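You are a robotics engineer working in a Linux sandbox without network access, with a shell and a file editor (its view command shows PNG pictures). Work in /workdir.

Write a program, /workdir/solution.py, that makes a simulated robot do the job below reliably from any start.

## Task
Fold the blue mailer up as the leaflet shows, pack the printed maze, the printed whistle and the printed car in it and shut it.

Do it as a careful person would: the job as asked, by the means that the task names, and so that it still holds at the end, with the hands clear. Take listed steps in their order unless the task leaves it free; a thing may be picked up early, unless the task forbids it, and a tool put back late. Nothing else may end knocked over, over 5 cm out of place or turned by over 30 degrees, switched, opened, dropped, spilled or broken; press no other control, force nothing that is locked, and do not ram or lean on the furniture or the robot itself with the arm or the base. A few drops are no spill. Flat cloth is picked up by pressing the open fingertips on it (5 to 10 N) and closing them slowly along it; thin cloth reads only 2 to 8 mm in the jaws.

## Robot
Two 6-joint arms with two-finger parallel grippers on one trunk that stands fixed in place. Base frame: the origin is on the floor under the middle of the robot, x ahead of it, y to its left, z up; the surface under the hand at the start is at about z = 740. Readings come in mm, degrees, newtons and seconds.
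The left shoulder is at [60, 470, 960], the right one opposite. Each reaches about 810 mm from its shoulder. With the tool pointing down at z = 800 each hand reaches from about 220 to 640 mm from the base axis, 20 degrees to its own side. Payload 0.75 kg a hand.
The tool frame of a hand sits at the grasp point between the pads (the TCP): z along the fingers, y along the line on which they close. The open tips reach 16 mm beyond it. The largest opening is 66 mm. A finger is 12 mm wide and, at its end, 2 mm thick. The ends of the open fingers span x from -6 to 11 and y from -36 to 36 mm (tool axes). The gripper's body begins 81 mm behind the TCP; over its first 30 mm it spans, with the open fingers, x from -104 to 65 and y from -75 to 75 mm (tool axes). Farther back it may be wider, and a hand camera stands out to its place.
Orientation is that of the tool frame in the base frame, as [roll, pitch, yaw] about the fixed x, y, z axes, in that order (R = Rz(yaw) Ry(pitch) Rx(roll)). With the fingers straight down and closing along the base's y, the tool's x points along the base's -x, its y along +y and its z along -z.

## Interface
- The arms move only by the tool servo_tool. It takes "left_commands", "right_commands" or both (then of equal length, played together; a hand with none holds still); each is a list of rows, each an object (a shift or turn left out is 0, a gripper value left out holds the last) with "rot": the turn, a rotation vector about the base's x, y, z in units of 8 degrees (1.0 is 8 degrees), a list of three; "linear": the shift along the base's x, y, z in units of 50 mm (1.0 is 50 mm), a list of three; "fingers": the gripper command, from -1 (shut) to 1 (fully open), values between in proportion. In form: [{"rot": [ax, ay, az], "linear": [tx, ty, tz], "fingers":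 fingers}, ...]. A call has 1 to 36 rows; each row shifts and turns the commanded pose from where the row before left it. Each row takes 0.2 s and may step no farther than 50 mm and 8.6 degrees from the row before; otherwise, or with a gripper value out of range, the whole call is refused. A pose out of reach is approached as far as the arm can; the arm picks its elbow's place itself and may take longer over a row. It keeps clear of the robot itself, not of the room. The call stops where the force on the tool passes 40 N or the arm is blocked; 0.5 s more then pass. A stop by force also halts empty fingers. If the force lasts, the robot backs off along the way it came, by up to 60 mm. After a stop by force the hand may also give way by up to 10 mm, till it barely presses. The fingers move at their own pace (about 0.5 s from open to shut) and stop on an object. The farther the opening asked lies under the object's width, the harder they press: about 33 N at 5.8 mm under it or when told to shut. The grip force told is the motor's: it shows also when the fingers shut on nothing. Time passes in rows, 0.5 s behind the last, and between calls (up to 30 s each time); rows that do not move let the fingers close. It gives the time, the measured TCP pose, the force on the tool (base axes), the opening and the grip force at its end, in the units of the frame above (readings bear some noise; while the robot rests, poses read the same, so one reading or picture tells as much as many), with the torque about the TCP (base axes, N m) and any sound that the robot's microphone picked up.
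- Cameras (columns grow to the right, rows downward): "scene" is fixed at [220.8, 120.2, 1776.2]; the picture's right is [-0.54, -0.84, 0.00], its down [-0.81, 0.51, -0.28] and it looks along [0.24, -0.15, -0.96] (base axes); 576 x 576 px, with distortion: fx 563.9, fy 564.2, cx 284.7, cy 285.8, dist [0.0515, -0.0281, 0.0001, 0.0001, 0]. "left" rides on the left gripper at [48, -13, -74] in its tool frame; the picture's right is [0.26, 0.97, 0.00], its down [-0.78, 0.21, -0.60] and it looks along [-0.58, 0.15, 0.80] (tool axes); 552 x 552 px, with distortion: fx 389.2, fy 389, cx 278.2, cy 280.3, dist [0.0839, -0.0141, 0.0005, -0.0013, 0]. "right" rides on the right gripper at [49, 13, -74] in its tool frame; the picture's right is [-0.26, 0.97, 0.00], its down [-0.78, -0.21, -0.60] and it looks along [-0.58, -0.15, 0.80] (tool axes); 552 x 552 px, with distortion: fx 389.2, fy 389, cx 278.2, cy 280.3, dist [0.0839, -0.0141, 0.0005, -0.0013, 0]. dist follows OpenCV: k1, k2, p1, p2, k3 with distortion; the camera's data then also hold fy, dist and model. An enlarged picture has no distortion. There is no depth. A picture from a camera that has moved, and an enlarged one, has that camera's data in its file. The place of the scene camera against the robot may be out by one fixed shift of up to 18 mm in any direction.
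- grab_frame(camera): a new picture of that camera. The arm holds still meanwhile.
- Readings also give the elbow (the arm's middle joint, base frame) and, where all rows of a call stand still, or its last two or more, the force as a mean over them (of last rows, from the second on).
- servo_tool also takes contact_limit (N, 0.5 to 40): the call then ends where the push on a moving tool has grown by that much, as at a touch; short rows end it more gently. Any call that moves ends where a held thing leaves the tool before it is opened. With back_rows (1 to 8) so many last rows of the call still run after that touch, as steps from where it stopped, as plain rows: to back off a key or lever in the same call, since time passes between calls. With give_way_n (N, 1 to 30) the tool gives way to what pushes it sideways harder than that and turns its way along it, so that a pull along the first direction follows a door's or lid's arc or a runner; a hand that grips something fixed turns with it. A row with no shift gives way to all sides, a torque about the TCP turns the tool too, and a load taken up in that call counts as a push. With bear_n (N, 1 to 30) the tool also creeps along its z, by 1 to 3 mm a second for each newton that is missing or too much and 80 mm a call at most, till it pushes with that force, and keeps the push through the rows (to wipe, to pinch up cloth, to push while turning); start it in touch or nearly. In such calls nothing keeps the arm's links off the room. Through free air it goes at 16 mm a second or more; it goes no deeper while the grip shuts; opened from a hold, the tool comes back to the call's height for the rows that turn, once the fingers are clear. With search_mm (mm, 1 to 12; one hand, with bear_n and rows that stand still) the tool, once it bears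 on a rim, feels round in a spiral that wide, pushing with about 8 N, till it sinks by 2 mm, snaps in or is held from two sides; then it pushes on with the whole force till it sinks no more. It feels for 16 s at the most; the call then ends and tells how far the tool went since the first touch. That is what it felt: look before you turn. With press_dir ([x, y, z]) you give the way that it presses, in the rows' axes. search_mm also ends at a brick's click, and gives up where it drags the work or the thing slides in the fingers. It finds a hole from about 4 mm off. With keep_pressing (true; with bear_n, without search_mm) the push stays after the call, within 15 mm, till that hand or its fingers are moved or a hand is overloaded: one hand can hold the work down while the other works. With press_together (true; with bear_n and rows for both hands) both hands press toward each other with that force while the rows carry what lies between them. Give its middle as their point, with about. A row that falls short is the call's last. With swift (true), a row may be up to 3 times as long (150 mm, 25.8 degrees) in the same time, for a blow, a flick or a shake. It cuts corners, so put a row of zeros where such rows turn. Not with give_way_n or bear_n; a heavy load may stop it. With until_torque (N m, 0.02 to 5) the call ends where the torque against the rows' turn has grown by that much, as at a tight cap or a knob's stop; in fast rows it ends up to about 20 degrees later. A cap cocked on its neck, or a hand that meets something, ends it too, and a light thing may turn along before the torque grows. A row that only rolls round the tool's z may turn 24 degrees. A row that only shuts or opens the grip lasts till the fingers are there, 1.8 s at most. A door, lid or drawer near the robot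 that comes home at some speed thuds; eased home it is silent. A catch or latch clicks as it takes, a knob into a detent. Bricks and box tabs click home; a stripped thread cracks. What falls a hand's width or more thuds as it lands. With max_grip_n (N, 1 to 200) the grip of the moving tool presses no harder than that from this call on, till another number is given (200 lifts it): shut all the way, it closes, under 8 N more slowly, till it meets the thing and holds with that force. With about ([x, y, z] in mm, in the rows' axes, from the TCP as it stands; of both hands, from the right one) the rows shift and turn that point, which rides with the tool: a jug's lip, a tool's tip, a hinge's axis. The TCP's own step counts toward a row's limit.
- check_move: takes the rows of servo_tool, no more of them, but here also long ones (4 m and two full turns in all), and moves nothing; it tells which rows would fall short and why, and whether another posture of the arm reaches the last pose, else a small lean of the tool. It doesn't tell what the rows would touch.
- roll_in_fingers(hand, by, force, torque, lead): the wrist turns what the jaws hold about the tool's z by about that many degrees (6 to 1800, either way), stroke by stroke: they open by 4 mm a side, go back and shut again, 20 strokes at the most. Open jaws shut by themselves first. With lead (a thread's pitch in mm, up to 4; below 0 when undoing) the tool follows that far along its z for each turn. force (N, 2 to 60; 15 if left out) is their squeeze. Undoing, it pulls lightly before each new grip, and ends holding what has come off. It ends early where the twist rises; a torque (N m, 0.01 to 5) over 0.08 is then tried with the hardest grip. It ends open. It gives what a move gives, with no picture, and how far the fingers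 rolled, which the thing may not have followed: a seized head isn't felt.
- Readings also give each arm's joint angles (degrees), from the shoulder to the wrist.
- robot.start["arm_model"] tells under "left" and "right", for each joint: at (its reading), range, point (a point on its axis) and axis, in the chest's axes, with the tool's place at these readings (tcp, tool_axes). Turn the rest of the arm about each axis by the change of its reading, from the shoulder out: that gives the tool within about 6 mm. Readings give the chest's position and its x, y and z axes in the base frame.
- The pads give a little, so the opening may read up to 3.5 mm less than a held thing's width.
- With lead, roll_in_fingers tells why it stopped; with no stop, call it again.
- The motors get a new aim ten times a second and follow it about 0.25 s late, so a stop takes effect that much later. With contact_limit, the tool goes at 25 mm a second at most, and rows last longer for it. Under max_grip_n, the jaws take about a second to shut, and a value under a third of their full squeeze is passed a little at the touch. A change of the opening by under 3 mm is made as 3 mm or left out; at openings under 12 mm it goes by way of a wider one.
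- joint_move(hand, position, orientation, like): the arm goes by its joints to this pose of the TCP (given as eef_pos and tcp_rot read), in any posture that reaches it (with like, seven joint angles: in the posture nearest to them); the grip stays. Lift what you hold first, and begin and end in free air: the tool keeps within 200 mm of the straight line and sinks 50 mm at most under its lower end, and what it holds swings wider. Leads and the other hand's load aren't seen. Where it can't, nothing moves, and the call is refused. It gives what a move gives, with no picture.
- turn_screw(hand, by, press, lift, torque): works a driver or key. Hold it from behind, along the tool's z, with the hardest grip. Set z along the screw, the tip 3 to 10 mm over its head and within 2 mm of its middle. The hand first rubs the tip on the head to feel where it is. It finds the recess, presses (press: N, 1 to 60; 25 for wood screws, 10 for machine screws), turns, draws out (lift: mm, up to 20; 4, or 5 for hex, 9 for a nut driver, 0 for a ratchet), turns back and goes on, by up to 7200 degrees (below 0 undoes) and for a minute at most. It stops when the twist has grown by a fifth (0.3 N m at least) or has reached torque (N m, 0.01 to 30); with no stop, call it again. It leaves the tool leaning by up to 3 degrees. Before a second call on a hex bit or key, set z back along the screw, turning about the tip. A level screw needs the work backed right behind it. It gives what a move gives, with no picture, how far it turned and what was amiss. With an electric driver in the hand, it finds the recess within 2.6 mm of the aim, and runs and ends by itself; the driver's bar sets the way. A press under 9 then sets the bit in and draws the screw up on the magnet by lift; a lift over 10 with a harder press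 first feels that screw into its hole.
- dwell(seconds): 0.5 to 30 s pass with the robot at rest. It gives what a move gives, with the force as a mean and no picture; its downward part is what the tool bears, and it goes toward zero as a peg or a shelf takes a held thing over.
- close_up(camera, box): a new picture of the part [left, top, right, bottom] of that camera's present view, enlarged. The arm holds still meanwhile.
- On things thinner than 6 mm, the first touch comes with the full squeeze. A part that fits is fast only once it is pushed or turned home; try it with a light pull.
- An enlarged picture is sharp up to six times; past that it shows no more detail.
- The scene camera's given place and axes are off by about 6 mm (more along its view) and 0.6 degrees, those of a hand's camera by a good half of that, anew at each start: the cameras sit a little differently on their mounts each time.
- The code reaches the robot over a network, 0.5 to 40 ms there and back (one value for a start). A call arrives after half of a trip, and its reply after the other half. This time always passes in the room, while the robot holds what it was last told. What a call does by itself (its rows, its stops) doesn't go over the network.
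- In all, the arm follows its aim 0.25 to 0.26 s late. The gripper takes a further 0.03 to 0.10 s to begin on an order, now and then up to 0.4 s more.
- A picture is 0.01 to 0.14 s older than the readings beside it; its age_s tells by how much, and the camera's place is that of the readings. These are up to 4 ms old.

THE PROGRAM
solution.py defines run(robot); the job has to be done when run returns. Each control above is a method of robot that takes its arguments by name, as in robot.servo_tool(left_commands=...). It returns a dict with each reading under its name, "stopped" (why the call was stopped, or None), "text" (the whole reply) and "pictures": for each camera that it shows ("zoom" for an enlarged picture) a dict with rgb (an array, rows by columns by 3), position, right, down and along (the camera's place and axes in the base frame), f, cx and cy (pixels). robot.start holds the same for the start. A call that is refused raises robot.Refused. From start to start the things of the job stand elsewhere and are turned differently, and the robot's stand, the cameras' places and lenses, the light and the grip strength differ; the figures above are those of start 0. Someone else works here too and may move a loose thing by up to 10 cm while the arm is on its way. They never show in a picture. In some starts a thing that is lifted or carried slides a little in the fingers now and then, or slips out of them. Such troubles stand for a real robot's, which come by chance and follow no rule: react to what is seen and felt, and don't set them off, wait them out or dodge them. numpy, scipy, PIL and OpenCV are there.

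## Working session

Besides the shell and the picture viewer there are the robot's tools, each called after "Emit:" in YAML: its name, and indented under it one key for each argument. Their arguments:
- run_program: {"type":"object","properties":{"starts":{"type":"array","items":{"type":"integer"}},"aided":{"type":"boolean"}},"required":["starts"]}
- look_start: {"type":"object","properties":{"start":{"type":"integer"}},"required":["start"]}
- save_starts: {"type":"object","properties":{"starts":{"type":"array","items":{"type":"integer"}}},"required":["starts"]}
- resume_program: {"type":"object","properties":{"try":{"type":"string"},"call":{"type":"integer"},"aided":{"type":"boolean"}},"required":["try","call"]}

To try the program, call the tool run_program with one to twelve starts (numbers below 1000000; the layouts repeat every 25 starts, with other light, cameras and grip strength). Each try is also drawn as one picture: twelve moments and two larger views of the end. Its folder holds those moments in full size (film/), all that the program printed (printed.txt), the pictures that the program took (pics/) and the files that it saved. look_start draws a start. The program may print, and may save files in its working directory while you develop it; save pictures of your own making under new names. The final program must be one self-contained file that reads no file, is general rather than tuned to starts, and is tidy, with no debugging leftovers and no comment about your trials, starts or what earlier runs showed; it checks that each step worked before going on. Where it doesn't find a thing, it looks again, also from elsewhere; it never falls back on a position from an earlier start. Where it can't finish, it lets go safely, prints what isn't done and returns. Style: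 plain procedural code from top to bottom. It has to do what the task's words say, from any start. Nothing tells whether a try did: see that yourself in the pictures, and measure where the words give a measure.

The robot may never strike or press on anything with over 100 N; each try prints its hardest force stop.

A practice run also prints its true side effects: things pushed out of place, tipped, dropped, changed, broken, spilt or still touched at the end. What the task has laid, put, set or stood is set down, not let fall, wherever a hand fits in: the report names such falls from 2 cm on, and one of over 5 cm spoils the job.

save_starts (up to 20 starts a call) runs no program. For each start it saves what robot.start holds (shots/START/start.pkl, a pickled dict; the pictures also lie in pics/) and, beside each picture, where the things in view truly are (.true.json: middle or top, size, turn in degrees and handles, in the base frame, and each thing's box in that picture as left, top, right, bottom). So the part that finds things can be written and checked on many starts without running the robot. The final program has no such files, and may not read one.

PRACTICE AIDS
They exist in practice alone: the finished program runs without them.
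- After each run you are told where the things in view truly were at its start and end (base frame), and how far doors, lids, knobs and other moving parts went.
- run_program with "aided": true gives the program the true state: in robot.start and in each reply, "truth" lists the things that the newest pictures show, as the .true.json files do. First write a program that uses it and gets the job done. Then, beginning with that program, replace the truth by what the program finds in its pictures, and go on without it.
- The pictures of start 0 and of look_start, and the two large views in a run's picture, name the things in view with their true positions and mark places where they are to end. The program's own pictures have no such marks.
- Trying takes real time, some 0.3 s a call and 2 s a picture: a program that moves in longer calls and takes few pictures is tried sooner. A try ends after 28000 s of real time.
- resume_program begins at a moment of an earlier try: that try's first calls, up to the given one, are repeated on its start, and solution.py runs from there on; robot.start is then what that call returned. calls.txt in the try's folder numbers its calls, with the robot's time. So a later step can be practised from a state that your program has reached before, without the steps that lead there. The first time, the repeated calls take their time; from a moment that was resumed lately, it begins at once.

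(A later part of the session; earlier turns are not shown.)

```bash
        raise Setback(f'the {name} is not in the fingers')


def set_down(name, tips):
    check_grip(name)
    go('left', [up(tips, 10)], 10)
    go('left', [up(tips, 0.5)], 3)
    S.toys[name].place = tips[:2, 3]
    stay('left', 3, jaws=min(opening('left') + 11, OPEN))


def is_waiting(name):
    """Whether a toy lies clear of the folding, in a way that it can be packed from."""
    toy = S.toys[name]
    return toy.place[1] > (250 if toy.place[0] > 470 else 315) and bool(grips(name, toy, [PACKING_LEAN], [0]))


def set_aside(name):
    """Move a toy to a free waiting spot, turned for packing."""
    toy = find_toy(name)
    if is_waiting(name):
        return
    spots = [spot for spot in WAITING_SPOTS
             if all(norm(other.place - spot) > 68 for key, other in S.toys.items() if key != name)]
    for heading, lean in grips(name, toy, (0, 20, -20, -35, -45), (0, 25, -25, 50, -50) if name == 'whistle' else [0]):
        start = toy_grip(toy.place, heading, lean)
        turns = (25 - toy.heading + np.arange(-720, 721, 90 if name == 'maze' else 180))
        for spot, twist in ((spot, twist) for spot in spots for twist in sorted(turns, key=abs)[:2]):
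            end = toy_grip(spot, heading + twist, lean)
            way = [toy_grip(toy.place + share * (spot - toy.place), heading + share * twist, lean)
                   for share in np.linspace(0, 1, 16)]
            if is_free([up(tips, 32) for tips in way] + [end], toy.place[0]):
                take(name, start)
                go('left', [up(tips, 32) for tips in way[1:]], 20)
                set_down(name, end)
                go('left', [up(end, 55)])
                find_toy(name)
                return
    raise Setback(f'no way to move the {name}')


def is_free(way, far=0):
    """Whether the left hand can follow a way without its wrist winding up or its body meeting anything."""
    tree, rolls = obstacles('left'), [inverse('left', tips)[5] for tips in way]
    return abs(np.diff(rolls)).max() < 90 and all(clearance('left', tips, None, tree, far) > 6 for tips in way)


def is_packed(name):
    if name not in S.toys:
        return False
    outline = apply(inv(S.box), np.c_[S.toys[name].outline, np.full(len(S.toys[name].outline), TABLE)])
    return bool((abs(outline[:, :2]).max(0) < (60, 86)).all())


def pack(name):
    """Carry a toy low over the table to the tray, lift it over the left wall and set it on the floor."""
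    let_go()
    toy = find_toy(name)
    if is_packed(name):
        return
    if not is_waiting(name):
        set_aside(name)
        return
    heading, lean = grips(name, toy, [PACKING_LEAN], [0])[0]
    u, v = TOY_SLOT[name]
    u -= 8 * cos(heading - toy.heading) * (name == 'whistle')
    ahead = bearing(S.box[:2, 0])
    slot = toy_grip(apply(S.box, [u, v, 0])[:2], ahead, lean, CARD + abs(v) / 15)
    slot[:3, :3] = turn(in_base('left', v * 0.27 * U)) @ slot[:3, :3]  # lean away from the near side wall
    over = up(toy_grip(apply(S.box, [0, 0.6 * v, 0])[:2], ahead, lean), HEIGHT + 26)
    beside = toy_grip(apply(S.box, [-10, 165, 0])[:2], ahead, lean)
    start = toy_grip(toy.place, heading, lean)
    take(name, start)
    play({'left': joint_way('left', S.goal['left'], [up(toy_grip((410, 290), ahead + 10, lean), 34)])})
    go('left', [up(beside, 32)], 25)
    check_grip(name)
    go('left', [up(beside, HEIGHT + 26), over], 25)
    entry = back(slot, 65)
    go('left', [entry, back(slot, 10)], 12)
    set_down(name, slot)
    go('left', [entry, up(entry, 45)], 12)
    find_toy(name)


E
cat > 6_main.py <<'E'
# ---------------------------------------------------------------- the job

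FLAT_PLACE = flat_pose(298, -100, 0)  # the flat blank clears the leaflet here
WORK_PLACE = flat_pose(390, -100, 0)  # here the hands have room in front of the mailer
PACKING_PLACE = flat_pose(390, -15, 0)  # here the left hand reaches into it


def recover():
    """Bring both hands out of the work, empty, to where they rest."""
    for hand in sorted(SIDE, key=lambda hand: hand == S.holder):
        for leave in (lambda: release(hand), lambda: retreat(hand), lambda: park(hand), lambda: jump(hand, rest_pose(hand))):
            try:
                leave()
            except Setback:
                continue


def release(hand):
    if S.reading[hand + '_gripper_force'] > 5 and opening(hand) > 1:
        stay(hand, 3, jaws=min(opening(hand) + 20, OPEN), max_grip_n=200)


def work(what, done, action, hand=None, ranges=None, tries=4):
    """Repeat an action until the pictures show its result. hand looks at the mailer after each go."""
    for _ in range(tries):
        if done():
            return
        for step in (action, lambda: hand and look(hand, ranges)):
            try:
                step()
            except Setback:
                recover()
    if not done():
        raise GiveUp(what)


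def bent(name, least):
    return lambda: S.angles[name] >= least


def begin(robot):
    S.robot, S.reading = robot, robot.start
    S.offsets, S.slack, S.drift = ({hand: np.zeros(6) for hand in SIDE} for _ in range(3))
    S.mount = {hand: inv(read_pose(hand)) @ camera_pose(robot.start['pictures'][hand]) for hand in SIDE}
    S.command, S.goal, S.trail, S.toys, S.peaks, S.unsure = {}, {}, {}, {}, {}, set()
    S.angles = dict.fromkeys(NAMES[1:], 0.0)
    S.holder = S.hold = None
    S.clicks = 0
    for hand in SIDE:
        jump(hand, rest_pose(hand))


def clear_table():
    for name in TOY_WIDTH:
        work(f'the {name} could not be moved out of the way', lambda: name in S.toys and is_waiting(name),
             lambda: set_aside(name), tries=5)
    park('left')


def place_blank():
    look('right')
    work('the blank could not be slid into place', lambda: is_at(FLAT_PLACE),
         lambda: drag(FLAT_PLACE, [(90, 115), (0, 140), (180, 100), (0, 200), (90, 70)]), 'right', tries=5)


def start_back_wall():
    def action():
        lift_lid() if S.angles['right wing'] > 10 else pry_wing()

    work('the back wall could not be raised', bent('back', 28), action, 'right',
         {'back': (0, 70), 'right wing': (-5, 45)}, tries=7)
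    work('the mailer could not be slid into place', lambda: is_at(WORK_PLACE),
         lambda: drag(WORK_PLACE, [(-10, 140), (-10, 200)]), 'right')


def raise_back_wall():
    work('the back wall does not stand', bent('back', 84), fold_back, 'right', {'back': (30, 110)})


def raise_front_wall():
    def action():
        lift_front() if S.angles['front'] > 8 else pry_front()

    work('the front wall could not be raised', bent('front', 28), action, 'right', {'front': (0, 70)}, tries=7)
    work('the front wall does not stand', bent('front', 84), fold_front, 'right',
         {'front': (20, 110), 'right front ear': (-35, 15), 'left front ear': (-35, 15)})


def fold_ears(hand):
    for end in ('back', 'front'):
        name = f'{hand} {end} ear'
        work(f'the {name} is not folded in', bent(name, 72), lambda: fold_ear(hand, end), hand,
             {end: (65, 100), name: (-30, 120)})


def side_ranges(hand):
    return {hand + ' outer': (0, 100), hand + ' top': (0, 100), hand + ' inner': (0, 110)}


def side_bend(hand):
    return sum(S.angles[name] for name in side_ranges(hand))


def fold_side(hand):
    def start():
        lift_side(hand) if side_bend(hand) > 9 else pry_side(hand)

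    if hand == 'left':
        for end in ('back', 'front'):
            work(f'the {end} wall leans out', bent(end, 84), lambda: straighten(end), hand, {end: (65, 100)})
    else:
        work('the right wing is in the way', lambda: S.angles['right wing'] < 4, lambda: flatten_wing(hand), hand,
             {'right wing': (-25, 30)})
    work(f'the {hand} side could not be raised', bent(hand + ' outer', 30), start, hand, side_ranges(hand), tries=7)
    clicks = S.clicks
    work(f'the {hand} side is not rolled in', lambda: side_bend(hand) > 250, lambda: roll_side(hand), hand,
         side_ranges(hand), tries=1)
    spots = iter((-10, -30, 10))
    work(f'the tabs of the {hand} side did not click', lambda: S.clicks > clicks,
         lambda: latch_side(hand, next(spots)), tries=3)


def pack_toys():
    work('the tray could not be slid into place', lambda: is_at(PACKING_PLACE, 10, 4), lambda: pull(PACKING_PLACE), 'left')
    for name in TOY_SLOT:
        work(f'the {name} is not packed', lambda: is_packed(name), lambda: pack(name), tries=6)
    look('left')


def fold_lid_flaps():
    work('the tuck flap is not folded', bent('tuck', 52), fold_tuck, 'right', {'tuck': (0, 100)})
    for hand in ('right', 'left'):
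        work(f'the {hand} wing is not folded', bent(hand + ' wing', 88), lambda: fold_wing(hand), hand,
             {hand + ' wing': (-10, 120)})


def shut_lid():
    work('the lid is not shut', bent('lid', 86), close_lid, 'right', {'lid': (0, 96), 'tuck': (50, 120)}, tries=1)
    let_go()
    park('right')


STEPS = [calibrate, clear_table, place_blank, start_back_wall, raise_back_wall, raise_front_wall,
         lambda: fold_ears('right'), lambda: fold_ears('left'), lambda: fold_side('left'), lambda: fold_side('right'),
         pack_toys, fold_lid_flaps, shut_lid]


def run(robot):
    begin(robot)
    try:
        for step in STEPS:
            step()
        print('The mailer is folded, packed and shut.')
    except (GiveUp, Setback) as reason:
        recover()
        print('Not done:', reason)
E
python3 - <<'E'
import re
p='/workdir/src/2_motion.py';s=open(p).read()
s=s.replace('''    """Points all over a hand and its forearm."""
    finger = FINGER + width / 2 * V
''','''    """Points all over a hand and its forearm; without the fingers if width is None."""
    finger = FINGER[:0] if width is None else FINGER + width / 2 * V
''')
s=s.replace('''def clearance(hand, tips, width, tree, ground=CLUTTER_TOP):
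    """Room between the arm and the mailer, the other arm, the trunk, the leaflet and the things on the table."""
''','''def clearance(hand, tips, width, tree, far=0):
    """Room between the arm and the mailer, the other arm, the trunk, the leaflet and the things on the table.

    far: the x of a toy that the hand is after; the table is known to be free that far out.
    """
''')
s=s.replace("LEAFLET_X - x + np.maximum(z - TABLE - 60, 0) / 5 + 60 * (z < TABLE + 100)","max(LEAFLET_X, far + 40) - x + (z - TABLE) / 5")
s=s.replace("z.min() - ground, 40)","z.min() - CLUTTER_TOP, 40)")
s=s.replace("def fly(hand, target, jaws=None):","def fly(hand, target, jaws=None, far=0):")
s=s.replace("clearance(hand, tips, width, tree) - 2","clearance(hand, tips, width, tree, far) - 2").replace("room = min(room, clearance(hand, tips, width, tree))","room = min(room, clearance(hand, tips, width, tree, far))")
s=s.replace('''def park(hand):
    fly(hand, rest_pose(hand))''','''def park(hand):
    if gap(S.goal[hand], rest_pose(hand))[0] > 40:
        fly(hand, rest_pose(hand))''')
open(p,'w').write(s)
E
cat > harness.py <<'E'


# ======== dev harness
import sys,pickle,copy,time,traceback;sys.path.insert(0,'/workdir')
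import dev as _d
np.set_printoptions(precision=1,suppress=True,linewidth=220)
H=SimpleNamespace(n=0,out=None,log=[],snaps={},views=[],shown={},t0=time.time(),near={})
_d.S.update(truth={},n=0)
def say(*a):
    if H.out is None: H.out=open('out.txt','w')
    print(*a,file=H.out,flush=True)
def _short(n):
    p=n.split()
    if p[0] not in SIDE: return n
    return {'front ear':'earF','back ear':'earB'}.get(' '.join(p[1:]),p[1])+p[0][0].upper()
def _truth():
    if 'blue mailer' not in _d.S['truth']: return None,{}
    A=_d.ang();return _d.box(),{n:A.get(_short(n),0) for n in NAMES[1:]}
_call=call
def call(control,**k):
    o=_call(control,**k);H.n+=1;_d.S['n']=H.n;_d.note(o);B,A=_truth()
    if o.get('heard'): say('   ',H.n,'heard',o['heard'])
    if o.get('stopped'): say('   ',H.n,'STOP',o['stopped'],[f.name for f in traceback.extract_stack() if f.name not in('call','play','go')][-2:])
    hs=[h for h in SIDE if h+'_commands' in k]
    H.log.append(dict(n=H.n,name=control,by=[f.name for f in traceback.extract_stack()[:-1] if f.name not in('call','play','go','stay','<lambda>','wrapped','dwell')][-1],hands=hs,rows=len(k[hs[0]+'_commands']) if hs else 0,B=B,A=A,
        read={a:b for a,b in S.reading.items() if a not in('pictures','truth','arm_model')},goal=dict(S.goal),true={h:true_pose(h) for h in SIDE},box=getattr(S,'box',None),
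        toys={a[8:]:(t['centre'],t.get('yaw'),t.get('tilt')) for a,t in _d.S['truth'].items() if a.startswith('printed')},age={a[12:]:H.n-t['n'] for a,t in _d.S['truth'].items()}))
    return o
_play=play
def play(ways,jaws=None,pushes=None,**k):
    by=[f.name for f in traceback.extract_stack() if f.name not in('play','go','stay')][-1]
    if by!='fly' and hasattr(S,'box'):
        from coll import clear
        F={_short(n):T for n,T in zip(NAMES,panel_frames(S.box,_truth()[1] or S.angles))};bad={}
        for h,w in ways.items():
            for m in range(len(w)-1,-1,-3):
                g=OTHER[h];T=ways[g][min(m,len(ways[g])-1)] if g in ways else S.goal[g]
                if not reachable(h,w[m]): say('    UNREACHABLE',by,h,w[m][:3,3],inverse(h,w[m]));break
                for a,b in clear(h,inverse(h,w[m]),opening(h),inverse(g,T),opening(g),F).items():
                    if b<(8 if 'other' in a or 'trunk' in a else 4): bad[h[0]+'.'+a]=min(b,bad.get(h[0]+'.'+a,99))
        if bad: say('    close',H.n+1,by,' '.join('%s=%.0f'%kv for kv in bad.items()))
    return _play(ways,jaws,pushes,**k)
_track=track
def track(views,ranges):
    before=(S.box,dict(S.angles));t=time.time();ok=_track(views,ranges);B,A=_truth();q=fit_quality(views,S.box,S.angles);txt=''
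    H.views.append(dict(n=H.n,before=before,ranges=ranges,cams=[v.camera for v in views],B=B,A=A,after=(S.box,dict(S.angles))))
    for n in NAMES[1:]:
        a=S.angles[n];b=A.get(n,a)
        if abs(b-H.shown.get(n,0))>1.5 or abs(a-b)>3.5: txt+=' %s=%.0f'%(_short(n),a)+('(%.0f)'%b if abs(a-b)>1.5 else '');H.shown[n]=b
    e=' e%.0f,%.0f,%.1f'%(*(inv(B)@S.box)[:2,3],bearing((inv(B)@S.box)[:2,0])) if B is not None else ''
    say('  ',H.n,'see' if ok else 'LOST','%.2f'%q[0],'%.0f,%.0f,%.1f'%(*S.box[:2,3],bearing(S.box[:2,0]))+e+txt);return ok
def _wrap(name,after=None):
    f=globals()[name]
    def wrapped(*a,**k):
        n=H.n
        if after is None: say(n,name,*[x for x in a if isinstance(x,(str,int))])
        try: r=f(*a,**k)
        except Setback as e: say('    SETBACK',H.n,name,e);raise
        if after: after(r,*a)
        return r
    globals()[name]=wrapped
for _n in 'drag pull pry_wing lift_lid fold_back pry_front lift_front fold_front fold_ear straighten flatten_wing pry_side lift_side roll_side latch_side fold_tuck fold_wing close_lid set_aside pack recover'.split(): _wrap(_n)
_wrap('look',lambda *a:0)
_wrap('solve_calibration',lambda r,s:say('  cal misfit %.2f'%r,[len(v) for v in s.values()],*[S.offsets[h] for h in SIDE]))
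def _toy(r,name):
    t=_d.S['truth'].get('printed '+name);say('  ',H.n,name,r.place.round(),'%.0f'%r.heading,np.round(r.size),*([t['centre'],t['yaw'],t.get('tilt')] if t else []))
_wrap('find_toy',_toy)
def run(robot):
    first,last=RANGE
    if RESUME:
        n,st,tr=pickle.load(open('/workdir/runs/%s/snaps.pkl'%RESUME,'rb'))[first];vars(S).update(st);S.robot=robot;H.n=n;_d.S.update(truth=tr,n=n);H.shown=dict(S.angles)
    else: _d.note(robot.start);begin(robot)
    try:
        for i in range(first,last+1):
            H.snaps[i]=(H.n,copy.deepcopy({k:({a:b for a,b in v.items() if a not in('pictures','truth')} if k=='reading' else v) for k,v in vars(S).items() if k!='robot'}),copy.deepcopy(_d.S['truth']))
            say('== step',i,'call',H.n,'t %.0f real %.0f'%(S.reading['clock'],time.time()-H.t0))
            if i<min(last,len(STEPS)): STEPS[i]()
        print('ok')
    except (GiveUp,Setback) as e: say('GIVEUP',e);print('Not done:',e)
    except Exception: say(traceback.format_exc()[-900:]);print('crash')
    finally:
        pickle.dump(H.snaps,open('snaps.pkl','wb'));pickle.dump(H.log,open('log.pkl','wb'));pickle.dump(H.views,open('views.pkl','wb'))
E
cd ..; cat > b.sh <<'E'
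#!/bin/bash
# b.sh FIRST LAST [RESUME_DIR] [extra.py]: dev build;  b.sh final: final build
cd /workdir; cat src/[1-6]_*.py > solution.py
[ "$1" = final ] && exit
cat src/harness.py $4 >> solution.py; r=$(ls -d runs/${3:-none}* 2>/dev/null | head -1); r=${r#runs/}
echo "RANGE=($1,$2);RESUME='$r'" >> solution.py; python3 -m pyflakes solution.py 2>/dev/null | head
[ -n "$r" ] && python3 -c "import pickle;print('$r',{k:v[0] for k,v in pickle.load(open('runs/$r/snaps.pkl','rb')).items()})"
python3 -c "import solution"
E
chmod +x b.sh; ./b.sh 0 13; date
```

```text
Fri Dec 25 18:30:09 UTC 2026
```

Emit:
run_program:
  starts: [3]
  aided: true

```text
start 3: the program ran to its end; ended at 70 s after 31 calls; force stops 0; side effects: none; picture: runs/063_start3/film.png
truly, at the start (base frame, mm): blue mailer middle [325.0, -43.0, 741.0], turned -85.0 degrees; printed maze middle [397.0, 268.0, 748.0], turned -177.0 degrees; blue mailer inside top [329.0, -43.0, 743.0], turned -85.0 degrees; printed whistle middle [603.0, 107.0, 748.0], turned -79.0 degrees; printed car middle [510.0, 215.0, 749.0], turned -163.0 degrees; blue mailer back wall middle [417.0, -36.0, 741.0], turned to -0.0 degrees (shut 90.0, open 0.0); blue mailer right outer wall middle [336.0, -169.0, 741.0], turned to -0.0 degrees (shut 90.0, open 0.0); blue mailer front wall middle [234.0, -51.0, 741.0], turned to 0.0 degrees (shut 90.0, open 0.0); blue mailer right back ear middle [425.0, -152.0, 741.0], turned to 0.0 degrees (shut 90.0, open 0.0); blue mailer left outer wall middle [315.0, 82.0, 741.0], turned to -0.0 degrees (shut 90.0, open 0.0); blue mailer right wall top middle [339.0, -205.0, 741.0], turned to 0.0 degrees (shut 90.0, open 0.0); blue mailer left back ear middle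 [406.0, 80.0, 741.0], turned to 0.0 degrees (shut 90.0, open 0.0); blue mailer right front ear middle [245.0, -167.0, 741.0], turned to -0.0 degrees (shut 90.0, open 0.0); blue mailer lid middle [506.0, -29.0, 741.0], turned to -0.0 degrees (shut 90.0, open 0.0); blue mailer left front ear middle [226.0, 65.0, 741.0], turned to -0.0 degrees (shut 90.0, open 0.0); blue mailer right lid wing middle [515.0, -134.0, 741.0], turned to 0.0 degrees (shut 90.0, open 0.0)
truly, at the end (base frame, mm): blue mailer middle [325.0, -43.0, 741.0], turned -85.0 degrees; printed maze middle [397.0, 268.0, 748.0], turned -177.0 degrees; blue mailer inside top [329.0, -43.0, 743.0], turned -85.0 degrees; printed whistle middle [603.0, 107.0, 748.0], turned -79.0 degrees; printed car middle [510.0, 215.0, 749.0], turned -163.0 degrees; blue mailer right inner wall middle [341.0, -240.0, 741.0], turned to 0.0 degrees (shut 90.0, open 0.0); transfer tape middle [285.0, 230.0, 750.0], turned -99.0 degrees; blue mailer right wall top middle [339.0, -205.0, 741.0], turned to 0.0 degrees (shut 90.0, open 0.0); blue mailer right outer wall middle [336.0, -169.0, 741.0], turned to -0.0 degrees (shut 90.0, open 0.0); blue mailer left inner wall middle [309.0, 153.0, 741.0], turned to 0.0 degrees (shut 90.0, open 0.0); blue mailer right back ear middle [425.0, -152.0, 741.0], turned to 0.0 degrees (shut 90.0, open 0.0); blue mailer right front ear middle [245.0, -167.0, 741.0], turned to -0.0 degrees (shut 90.0, open 0.0); blue mailer left wall top middle [312.0, 118.0, 741.0], turned to 0.0 degrees (shut 90.0, open 0.0); blue mailer right lid wing middle [515.0, -134.0, 741.0], turned to 0.0 degrees (shut 90.0, open 0.0); blue mailer left outer wall middle [315.0, 82.0, 741.0], turned to -0.0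 degrees (shut 90.0, open 0.0); blue mailer left back ear middle [406.0, 80.0, 741.0], turned to 0.0 degrees (shut 90.0, open 0.0)
truly, parts that move: blue mailer back wall turns from 90 (shut) to 0 (open) degrees: -0 at the start, -0 to -0 on the way, -0 at the end; blue mailer right outer wall turns from 90 (shut) to 0 (open) degrees: -0 at the start, -0 to -0 on the way, -0 at the end; blue mailer front wall turns from 90 (shut) to 0 (open) degrees: 0 at the start, 0 to 0 on the way, 0 at the end; blue mailer right back ear turns from 90 (shut) to 0 (open) degrees: 0 at the start, 0 to 0 on the way, 0 at the end; blue mailer left outer wall turns from 90 (shut) to 0 (open) degrees: -0 at the start, -0 to -0 on the way, -0 at the end; blue mailer right wall top turns from 90 (shut) to 0 (open) degrees: 0 at the start, 0 to 0 on the way, 0 at the end; blue mailer left back ear turns from 90 (shut) to 0 (open) degrees: 0 at the start, 0 to 0 on the way, 0 at the end; blue mailer right front ear turns from 90 (shut) to 0 (open) degrees: -0 at the start, -0 to -0 on the way, -0 at the end
crash
```

```bash
cd /workdir; cat $(ls -d runs/* | tail -1)/out.txt | cut -c1-200
```

```text
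== step 0 call 2 t 3 real 1
  cal misfit 0.36 [6, 6] [ 0.6  0.3 -0.2 -2.5  1.3  1. ] [ 0.7  0.6 -0.7 -2.   1.1 -0.6]
== step 1 call 31 t 70 real 31
31 set_aside car
, line 1566, in clear_table
    work(f'the {name} could not be moved out of the way', lambda: name in S.toys and is_waiting(name),
    ~~~~^^^^^^^^^^^^^^^^^^^^^^^^^^^^^^^^^^^^^^^^^^^^^^^^^^^^^^^^^^^^^^^^^^^^^^^^^^^^^^^^^^^^^^^^^^^^^^
         lambda: set_aside(name), tries=5)
         ^^^^^^^^^^^^^^^^^^^^^^^^^^^^^^^^^
  File "solution.py", line 1541, in work
    step()
    ~~~~^^
  File "solution.py", line 1567, in <lambda>
    lambda: set_aside(name), tries=5)
            ~~~~~~~~~^^^^^^
  File "solution.py", line 1724, in wrapped
    try: r=f(*a,**k)
           ~^^^^^^^^
  File "solution.py", line 1447, in set_aside
    toy = find_toy(name)
  File "solution.py", line 1724, in wrapped
    try: r=f(*a,**k)
           ~^^^^^^^^
  File "solution.py", line 1381, in find_toy
    for spot in [S.toys[name].place] * (name in S.toys) + SURVEY_SPOTS:
                 ~~~~~~^^^^^^
KeyError: 'car'
```

```bash
cd /workdir && ls && wc -l src/*.py && cat b.sh && cat src/1_model.py
```

```text
__pycache__
arm.py
b.sh
cal_3.pkl
cal_6.pkl
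cal_zero.pkl
coll.py
dev.py
exp
head.py
kin.py
lib0.py
mk.sh
model.py
pics
res.sh
runs
shots
solution.py
src
start0
tools
view
  225 src/1_model.py
  298 src/2_motion.py
  356 src/3_vision.py
  439 src/4_fold.py
  193 src/5_toys.py
  156 src/6_main.py
   82 src/harness.py
 1749 total
#!/bin/bash
# b.sh FIRST LAST [RESUME_DIR] [extra.py]: dev build;  b.sh final: final build
cd /workdir; cat src/[1-6]_*.py > solution.py
[ "$1" = final ] && exit
cat src/harness.py $4 >> solution.py; r=$(ls -d runs/${3:-none}* 2>/dev/null | head -1); r=${r#runs/}
echo "RANGE=($1,$2);RESUME='$r'" >> solution.py; python3 -m pyflakes solution.py 2>/dev/null | head
[ -n "$r" ] && python3 -c "import pickle;print('$r',{k:v[0] for k,v in pickle.load(open('runs/$r/snaps.pkl','rb')).items()})"
python3 -c "import solution"
"""Fold the blue mailer as the leaflet shows, pack the three printed toys in it and shut it.

Units are mm, degrees and newtons. Poses are 4x4 matrices; a hand's pose is that of the point
midway between its fingertips. The box frame lies on the table under the middle of the mailer's
floor, with u toward the lid and v to the left. A hand's own coordinates (u, w, z) mirror v so
that w points to that hand's side.
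"""
from types import SimpleNamespace

import cv2
import numpy as np
from numpy.linalg import inv, norm
from scipy.ndimage import map_coordinates
from scipy.optimize import least_squares
from scipy.spatial import cKDTree
from scipy.spatial.transform import Rotation

S = SimpleNamespace()  # all that is known about the robot and the job; run() fills it
U, V, Z = np.eye(3)
SIDE = {'left': 1, 'right': -1}
OTHER = {'left': 'right', 'right': 'left'}
TABLE = 740.0
CARD = 3.0
OPEN = 66.0


class Setback(Exception):
    """A move could not be made; the step may be tried again."""


class GiveUp(Exception):
    """The job cannot go on."""


# ---------------------------------------------------------------- geometry

def sin(angle):
    return np.sin(np.radians(angle))


def cos(angle):
    return np.cos(np.radians(angle))


def bearing(vector):
    return np.degrees(np.arctan2(vector[1], vector[0]))


def unit(vector):
    return np.asarray(vector, float) / (norm(vector, axis=-1, keepdims=True) + 1e-12)


def turn(vector):
    """Rotation matrix of a rotation vector in degrees."""
    return cv2.Rodrigues(np.radians(np.asarray(vector, float)))[0]


def turn_vector(matrix):
    return Rotation.from_matrix(matrix).as_rotvec(degrees=True)


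def axes(z, x):
    """Orientation with the given z axis and its x axis as near to x as can be."""
    z = unit(z)
    x = unit(x - z * np.dot(x, z))
    return np.stack([x, np.cross(z, x), z], 1)


def pose(rotation, position):
    matrix = np.eye(4)
    matrix[:3, :3], matrix[:3, 3] = rotation, position
    return matrix


def shift(vector):
    return pose(np.eye(3), vector)


def flat_pose(x, y, yaw, z=TABLE):
    return pose(turn(yaw * Z), [x, y, z])


def small_pose(values):
    return pose(turn(values[3:6]), values[:3])


def apply(frame, points):
    return np.asarray(points, float) @ frame[:3, :3].T + frame[:3, 3]


def up(frame, height):
    return shift(height * Z) @ frame


def back(frame, distance):
    return frame @ shift(-distance * Z)


def gap(a, b):
    """Distance and angle between two poses."""
    cosine = (np.sum(a[:3, :3] * b[:3, :3]) - 1) / 2
    return norm(a[:3, 3] - b[:3, 3]), np.degrees(np.arccos(np.clip(cosine, -1, 1)))


def blend(a, b, share):
    rotation = turn(share * turn_vector(b[:3, :3] @ a[:3, :3].T)) @ a[:3, :3]
    return pose(rotation, a[:3, 3] + share * (b[:3, 3] - a[:3, 3]))


def sweep(start, end, step):
    """Values after start up to end, no more than step apart."""
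    return np.linspace(start, end, int(abs(end - start) / step) + 2)[1:]


# ---------------------------------------------------------------- the mailer as hinged panels

WALL_U, WALL_W, HEIGHT = 59.0, 93.2, 65.0  # hinges of the walls, and their height
EAR_W, WING_W, LID_U, TUCK_U = 89.8, 82.2, 124.0, 238.6
EAR = [(62.2, 89.8), (62.2, 141.5), (66, 145.5), (106.5, 145.5), (120.5, 120.5), (122.8, 89.8)]
WING = [(126.7, 82.2), (128.5, 90), (139, 109), (149, 120), (166, 132), (176, 138.7), (213.5, 138.7), (233, 82.2)]
SLOT = [(19.4, 84.6), (44.3, 84.6), (44.3, 89.5), (19.4, 89.5)]


def ring(corners, flip_u=1, flip_v=1):
    """Mirrored polygon, counter-clockwise."""
    corners = np.array(corners, float) * [flip_u, flip_v]
    return corners if cv2.contourArea(corners.astype(np.float32), True) > 0 else corners[::-1]


def both_halves(half):
    return ring(half + [(u, -v) for u, v in half[::-1]])


def list_panels():
    """name: (parent, point on the hinge, hinge axis, outline in the flat blank)"""
    panels = {
        'floor': (None, None, None, both_halves([(-59, 93.2), (59, 93.2)])),
        'front': ('floor', -WALL_U * U, V,
                  both_halves([(-59, 89.8), (-124, 89.8), (-124, 11), (-116.2, 7.8), (-113, 1)])),
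        'back': ('floor', WALL_U * U, -V, both_halves([(59, 89.8), (124, 89.8)])),
        'lid': ('back', LID_U * U, -V, both_halves([(124, 82.2), (238.6, 82.2)])),
        'tuck': ('lid', TUCK_U * U, -V, both_halves([(238.6, 78), (277, 78), (288, 75), (296, 67), (299, 56)])),
    }
    for side, s in SIDE.items():
        for name, parent, hinge, outline, flip_u in (
                ('outer', 'floor', WALL_W, [(-60.6, 93.2), (60.6, 93.2), (60.6, 158.4), (-60.6, 158.4)], 1),
                ('top', side + ' outer', 158.4, [(-56.6, 158.4), (56.6, 158.4), (56.6, 164.9), (-56.6, 164.9)], 1),
                ('inner', side + ' top', 164.9, [(-56.5, 164.9), (56.5, 164.9), (53.5, 229.3), (-53.5, 229.3)], 1),
                ('front ear', 'front', EAR_W, EAR, -1), ('back ear', 'back', EAR_W, EAR, 1),
                ('wing', 'lid', WING_W, WING, 1)):
            panels[side + ' ' + name] = (parent, s * hinge * V, s * U, ring(outline, flip_u, s))
    return panels


PANELS = list_panels()
NAMES = list(PANELS)
SLOTS = [ring(SLOT, a, b)[::-1] for a in (1, -1) for b in (1, -1)]
MAP_ORIGIN = np.array([130, 240])


def draw_blank():
    """Number of the panel at each half millimetre of the flat blank; -1 beside it."""
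    picture = np.full((960, 870), -1, np.int16)
    for number, outline in [(k, PANELS[name][3]) for k, name in enumerate(NAMES)] + [(-1, slot) for slot in SLOTS]:
        cv2.fillPoly(picture, [np.round((outline + MAP_ORIGIN) * 2).astype(np.int32)], number)
    return picture


BLANK = draw_blank()


def panel_at(points):
    cells = np.clip((points[..., :2] + MAP_ORIGIN) * 2 + 0.5, 0, [869, 959]).astype(int)
    return BLANK[cells[..., 1], cells[..., 0]]


def sample_outlines():
    """Points along all panel edges: their panel, place, outward normal and whether the edge is a cut."""
    rows = []
    for number, name in enumerate(NAMES):
        for outline in [PANELS[name][3]] + (SLOTS if name == 'floor' else []):
            for a, b in zip(outline, np.roll(outline, -1, 0)):
                count, along = int(norm(b - a) / 5), unit(b - a)
                rows += [[number, *(a + (i + 0.5) / count * (b - a)), 0, along[1], -along[0], 0] for i in range(count)]
    rows = np.array(rows)
    points, normals = rows[:, 1:4], rows[:, 4:]
    return rows[:, 0].astype(int), points, normals, panel_at(points + normals) < 0


EDGE_PANEL, EDGE_POINT, EDGE_NORMAL, EDGE_CUT = sample_outlines()


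def panel_frames(box, angles):
    """For each panel, the pose that takes it from the flat blank to where it is."""
    frames = {'floor': up(box, CARD / 2)}
    for name in NAMES[1:]:
        parent, point, axis, _ = PANELS[name]
        rotation = turn(axis * angles[name])
        frames[name] = frames[parent] @ pose(rotation, point - rotation @ point)
    return np.array(list(frames.values()))


def panel_frame(name, changes=None):
    """A panel's pose in the box frame, with some fold angles changed."""
    return panel_frames(np.eye(4), {**S.angles, **(changes or {})})[NAMES.index(name)]


def carried_by(name):
    """The panel and all that hang on it."""
    return [name] + [n for child in NAMES if PANELS[child][0] == name for n in carried_by(child)]


def card_cloud():
    """Points all over the mailer as it stands."""
    grid = np.mgrid[-124:300:4, -230:231:4, 0:1].reshape(3, -1).T
    grid = grid[panel_at(grid) >= 0]
    points, owner = np.r_[grid, EDGE_POINT], np.r_[panel_at(grid), EDGE_PANEL]
    return place_points(panel_frames(S.box, S.angles), owner, points)


def place_points(frames, owner, points, directions=False):
    turned = np.einsum('nij,nj->ni', frames[owner, :3, :3], points)
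    return turned if directions else turned + frames[owner, :3, 3]
```

```bash
cd /workdir && cat src/2_motion.py
```

```text
# ---------------------------------------------------------------- arms

UPPER_ARM, ELBOW_BEND, FOREARM, WRIST_TO_TIP, TCP_TO_TIP = 305.94, 11.31, 300.0, 216.0, 16.0
JOINT_LOW = np.array([-175, -104, 2, -175, 12, -175])  # the wrist stays bent one way, clear of its singularity
JOINT_HIGH = np.array([175, 70, 178, 175, 126, 175])
JOINT_PLAY = np.array([0.17, 1.1, 0.5, 0.2, 0.27, 0.3])  # degrees by which friction holds a joint back
JOINT_SAG = np.array([0, 0.18, 0.08, 0.55, 0, 0])  # degrees for each N m of the arm's weight
JOINT_STIFFNESS = np.array([1.9, 4.2, 4.0, 0.6, 1.3, 0.3])  # N m for each degree


def shoulder(hand):
    return np.array([60, 470.0 * SIDE[hand], 960])


def chain(hand, q):
    """Pose of the fingertips, and the points and axes of the six joints."""
    s, base = SIDE[hand], shoulder(hand)
    waist = turn(-s * q[0] * Z)
    elbow = base + UPPER_ARM * (waist @ turn((q[1] + ELBOW_BEND) * V))[:, 2]
    forearm = waist @ turn((q[1] + q[2]) * V)
    wrist = elbow + FOREARM * forearm[:, 2]
    rolled = forearm @ turn(-s * q[3] * Z)
    tool = rolled @ turn(q[4] * V) @ turn(-s * q[5] * Z)
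    return (pose(tool, wrist + WRIST_TO_TIP * tool[:, 2]), np.array([base, base, elbow, wrist, wrist, wrist]),
            np.array([-s * Z, waist[:, 1], waist[:, 1], -s * forearm[:, 2], rolled[:, 1], -s * tool[:, 2]]))


def forward(hand, q):
    return chain(hand, q)[0]


def inverse(hand, tips):
    """Joint angles for a pose of the fingertips, or for the nearest that the arm stretches to."""
    s = SIDE[hand]
    wrist = tips[:3, 3] - WRIST_TO_TIP * tips[:3, 2] - shoulder(hand)
    reach = np.clip(norm(wrist), 20, UPPER_ARM + FOREARM - 0.5)
    at_shoulder = np.degrees(np.arccos((UPPER_ARM ** 2 + reach ** 2 - FOREARM ** 2) / (2 * UPPER_ARM * reach)))
    at_wrist = np.degrees(np.arccos((FOREARM ** 2 + reach ** 2 - UPPER_ARM ** 2) / (2 * FOREARM * reach)))
    slope = bearing([wrist[2], norm(wrist[:2])])
    rest = (turn(bearing(wrist) * Z) @ turn((slope + at_wrist) * V)).T @ tips[:3, :3]
    return np.array([-s * bearing(wrist), slope - at_shoulder - ELBOW_BEND, at_wrist + at_shoulder + ELBOW_BEND,
                     -s * bearing(rest[:2, 2]), bearing([rest[2, 2], norm(rest[:2, 2])]),
                     -s * bearing([-rest[2, 0], rest[2, 1]])])


def reachable(hand, tips, margin=0):
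    q = inverse(hand, tips)
    stretch = norm(tips[:3, 3] - WRIST_TO_TIP * tips[:3, 2] - shoulder(hand))
    return (stretch < UPPER_ARM + FOREARM - 0.5 - margin
            and (q > JOINT_LOW + margin).all() and (q < JOINT_HIGH - margin).all())


def give(hand, q, push):
    """How far each joint yields to the arm's weight and to pushing with the fingertips."""
    tips, points, spin = chain(hand, q)
    weight = np.cross(spin, apply(tips, -106 * Z) - points)[:, 2]
    weight[1] += np.cross(spin[1], points[2] + points[3] / 2 - 1.5 * points[1])[2]
    weight[2] += np.cross(spin[2], (points[3] - points[2]) / 2)[2]
    return (JOINT_SAG * 8.83 * weight + np.cross(spin, tips[:3, 3] - points) @ push / JOINT_STIFFNESS) / 1000


def read_pose(hand):
    rotation = Rotation.from_euler('xyz', S.reading[hand + '_tcp_rot'], degrees=True).as_matrix()
    return back(pose(rotation, S.reading[hand + '_eef_pos']), -TCP_TO_TIP)


def true_pose(hand):
    return forward(hand, inverse(hand, read_pose(hand)) + S.offsets[hand])


def opening(hand):
    return S.reading[hand + '_width']


def call(control, **arguments):
    try:
        reply = getattr(S.robot, control)(**arguments)
    except S.robot.Refused as refusal:
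        raise Setback(str(refusal))
    if 'left_eef_pos' in reply:
        S.reading = {key: value for key, value in reply.items() if key != 'pictures'}
    S.clicks += str(reply.get('heard', '')).count('click')
    return reply


def dwell(seconds):
    call('dwell', seconds=seconds)


def jump(hand, tips):
    """Go by the robot's own planner; this also makes the commanded pose known."""
    q = inverse(hand, tips) - S.offsets[hand]
    tcp = back(forward(hand, q), TCP_TO_TIP)
    call('joint_move', hand=hand, position=tcp[:3, 3].tolist(), like=np.insert(q, 2, 0).tolist(),
         orientation=Rotation.from_matrix(tcp[:3, :3]).as_euler('xyz', degrees=True).tolist())
    S.command[hand], S.goal[hand], S.drift[hand], S.trail[hand] = tcp, true_pose(hand), np.zeros(6), []
    S.unsure.discard(hand)


def straight_way(start, stops, step):
    way = []
    for stop in stops:
        distance, angle = gap(start, stop)
        count = max(1, int(np.ceil(max(distance / step, angle / 6) - 1e-3)))
        way += [blend(start, stop, (i + 1) / count) for i in range(count)]
        start = stop
    return way


def joint_way(hand, start, stops):
    way, q = [], inverse(hand, start)
    for stop in stops:
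        change = inverse(hand, stop) - q
        poses = [forward(hand, q + share * change) for share in np.linspace(0, 1, 9)]
        distance, angle = 8 * np.max([gap(a, b) for a, b in zip(poses, poses[1:])], 0)
        count = int(max(distance / 35, angle / 7, abs(change).max() / 10)) + 1
        way += [forward(hand, q + (i + 1) / count * change) for i in range(count)]
        q = q + change
    return way


def servo_rows(hand, way, widths, push):
    """Rows that make the soft arm follow the way; each aims ahead by what the joints will yield."""
    rows, q = [], inverse(hand, S.goal[hand])
    for tips, width in zip(way, widths):
        q, before = inverse(hand, tips), q
        S.drift[hand] = np.clip(S.drift[hand] + (q - before) / 0.08, -1, 1)
        force = push(tips) if callable(push) else push
        aim = q - S.offsets[hand] + JOINT_PLAY * S.drift[hand] + give(hand, q, force)
        last, command = S.command[hand], back(forward(hand, aim), TCP_TO_TIP)
        distance, angle = gap(last, command)
        command = blend(last, command, 1 / max(1, distance / 49, angle / 8.4))
        rows.append({'linear': ((command[:3, 3] - last[:3, 3]) / 50).tolist(),
                     'rot': (turn_vector(command[:3, :3] @ last[:3, :3].T) / 8).tolist()})
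        if width is not None:
            rows[-1]['fingers'] = float(2 * width / OPEN - 1)
        S.command[hand], S.goal[hand] = command, tips
        S.trail[hand].append(tips)
    return rows


def play(ways, jaws=None, pushes=None, **options):
    """Run one pose a row with one hand or both. jaws: the opening, one for all rows or one for each."""
    for hand, way in ways.items():
        if not all(reachable(hand, tips) for tips in way):
            raise Setback('out of reach')
    count = max(len(way) for way in ways.values())
    ways = {hand: way + way[-1:] * (count - len(way)) for hand, way in ways.items()}
    widths = jaws if isinstance(jaws, list) else [jaws] * count
    for first in range(0, count, 36):
        part = slice(first, first + 36)
        rows = {hand + '_commands': servo_rows(hand, way[part], widths[part], (pushes or {}).get(hand, 0 * Z))
                for hand, way in ways.items()}
        stopped = call('servo_tool', **rows, **options)['stopped']
        if stopped:
            for hand in SIDE:
                S.command[hand], S.goal[hand] = back(read_pose(hand), TCP_TO_TIP), true_pose(hand)
                S.unsure.add(hand)
            raise Setback(stopped)


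def go(hand, stops, step=15, jaws=None, push=0 * Z, **options):
    """Move through the stops on straight lines, step mm a row."""
    play({hand: straight_way(S.goal[hand], stops, step)}, jaws, {hand: push}, **options)


def stay(hand, rows=2, **options):
    go(hand, [S.goal[hand]] * rows, **options)


def held_back(hand, direction):
    """How far the hand has stayed behind its goal along a direction, as when it touches something."""
    return (S.goal[hand][:3, 3] - true_pose(hand)[:3, 3]) @ direction


# ---------------------------------------------------------------- free ways

def loft(sections, step):
    """Surface points of a body given by sections (distance behind the fingertips, x from, x to, y from, y to)."""
    points = []
    for a, b in zip(sections, sections[1:]):
        layers = np.linspace(a, b, int((b[0] - a[0]) / step) + 2)
        for number, (depth, x0, x1, y0, y1) in enumerate(layers):
            points += [(x, y, -depth) for x in np.linspace(x0, x1, int((x1 - x0) / step) + 2)
                       for y in np.linspace(y0, y1, int((y1 - y0) / step) + 2)
                       if number in (0, len(layers) - 1) or x in (x0, x1) or y in (y0, y1)]
    return np.array(points)


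def block(near, far, *section):
    return loft([(near, *section), (far, *section)], 10)


FINGER = loft([(0, -5, 6, 0, 2), (50, -24, 15, 5, 24), (72, -32, 25, 7, 26.5), (90, -25, 20, 5, 27)], 6)
HAND_BODY = np.r_[block(90, 118, -22, 18, -77, 77), block(118, 216, -30, 28, -32, 32),
                  block(110, 157, -120, -65, -25, 25), block(118, 150, -65, -22, -20, 20)]
HAND_CAMERA = np.r_[block(84, 110, 37, 61, -12, 12), block(98, 108, 18, 37, -4, 4)]
TUBE = np.array([(30 * cos(a), 30 * sin(a), length) for a in range(0, 360, 36) for length in range(-25, 300, 20)])
CLUTTER_TOP = TABLE + 22
TRUNK_FRONT, TRUNK_MIDDLE, TRUNK_HALF = 175, 860, 30
LEAFLET_X = 615


def arm_cloud(hand, tips, width):
    """Points all over a hand and its forearm; without the fingers if width is None."""
    finger = FINGER[:0] if width is None else FINGER + width / 2 * V
    points = chain(hand, inverse(hand, tips))[1]
    return np.r_[apply(tips, np.r_[finger, finger * [1, -1, 1], HAND_BODY, HAND_CAMERA - 13 * SIDE[hand] * V]),
                 apply(pose(axes(points[2] - points[3], V + Z), points[3]), TUBE)]


def obstacles(hand):
    other = OTHER[hand]
    return cKDTree(np.r_[card_cloud(), arm_cloud(other, S.goal[other], opening(other))])


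def clearance(hand, tips, width, tree, far=0):
    """Room between the arm and the mailer, the other arm, the trunk, the leaflet and the things on the table.

    far: the x of a toy that the hand is after; the table is known to be free that far out.
    """
    if not reachable(hand, tips):
        return -100
    points = arm_cloud(hand, tips, width)
    x, z = points[:, 0], points[:, 2]
    trunk = np.hypot(np.maximum(x - TRUNK_FRONT, 0), np.maximum(abs(z - TRUNK_MIDDLE) - TRUNK_HALF, 0))
    leaflet = max(LEAFLET_X, far + 40) - x + (z - TABLE) / 5
    return min(tree.query(points, distance_upper_bound=40)[0].min(), trunk.min(), leaflet.min(), z.min() - CLUTTER_TOP, 40)


DETOURS = [(0, 0, 0), (0, 60, 40), (-50, 60, 60), (0, 130, 70), (-50, 140, 100), (0, 200, 100), (-100, 260, 60)]


def fly(hand, target, jaws=None, far=0):
    """Go through free air, by a detour to the hand's own side if need be."""
    tree, start = obstacles(hand), S.goal[hand]
    width = max(opening(hand), jaws or 0)
    wanted = min(24, *(clearance(hand, tips, width, tree, far) - 2 for tips in (start, target)))
    detours = [shift(np.multiply(detour, [1, SIDE[hand], 1])) for detour in DETOURS]
    best, best_way = min(5, max(wanted - 4, -10)), None
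    for i, j in sorted(np.ndindex(len(detours), len(detours)), key=sum):
        stops = [detours[i] @ start] * (i > 0) + [detours[j] @ target] * (j > 0) + [target]
        if not all(reachable(hand, stop) for stop in stops):
            continue
        way, room = joint_way(hand, start, stops), 40
        for tips in way:
            room = min(room, clearance(hand, tips, width, tree, far))
            if room <= best:
                break
        if room > best:
            best, best_way = room, way
            if room >= wanted:
                break
    if best_way is None:
        raise Setback('no free way')
    play({hand: best_way}, jaws)
    S.trail[hand] = [target]


def tilt(hand, out, near, yaw):
    """Orientation of a hand that leans to its own side by out and toward the robot by near.

    At yaw 0 its camera faces the robot, at 90 its own side, at 180 the far side of the table.
    """
    s = SIDE[hand]
    return turn([-s * out, -near, 0]) @ axes(-Z, np.array([cos(yaw), -s * sin(yaw), 0]))


def at(hand, place, leaning):
    """Pose from a hand's own box coordinates (u, w, z) and its (out, near, yaw)."""
    return S.box @ pose(tilt(hand, *leaning), np.multiply(place, [1, SIDE[hand], 1]))


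def finger_at(tips, side, width=OPEN):
    """The pose that puts the finger on the given side of the hand where the middle of the tips was."""
    return tips @ shift(-np.sign(tips[:3, 1] @ side) * width / 2 * V)


def rest_pose(hand):
    return pose(tilt(hand, 0, 0, 180), [360, 340 * SIDE[hand], 930])


def park(hand):
    if gap(S.goal[hand], rest_pose(hand))[0] > 40:
        fly(hand, rest_pose(hand))


def retreat(hand):
    """Leave the work back along the way that led into it."""
    trail, S.trail[hand] = S.trail[hand], []
    if len(trail) > 1:
        nearest = int(np.argmin([sum(gap(S.goal[hand], tips)) for tips in trail]))
        go(hand, trail[nearest::-1], 20)
    S.trail[hand] = []
    if S.holder == hand:
        S.holder = None
```

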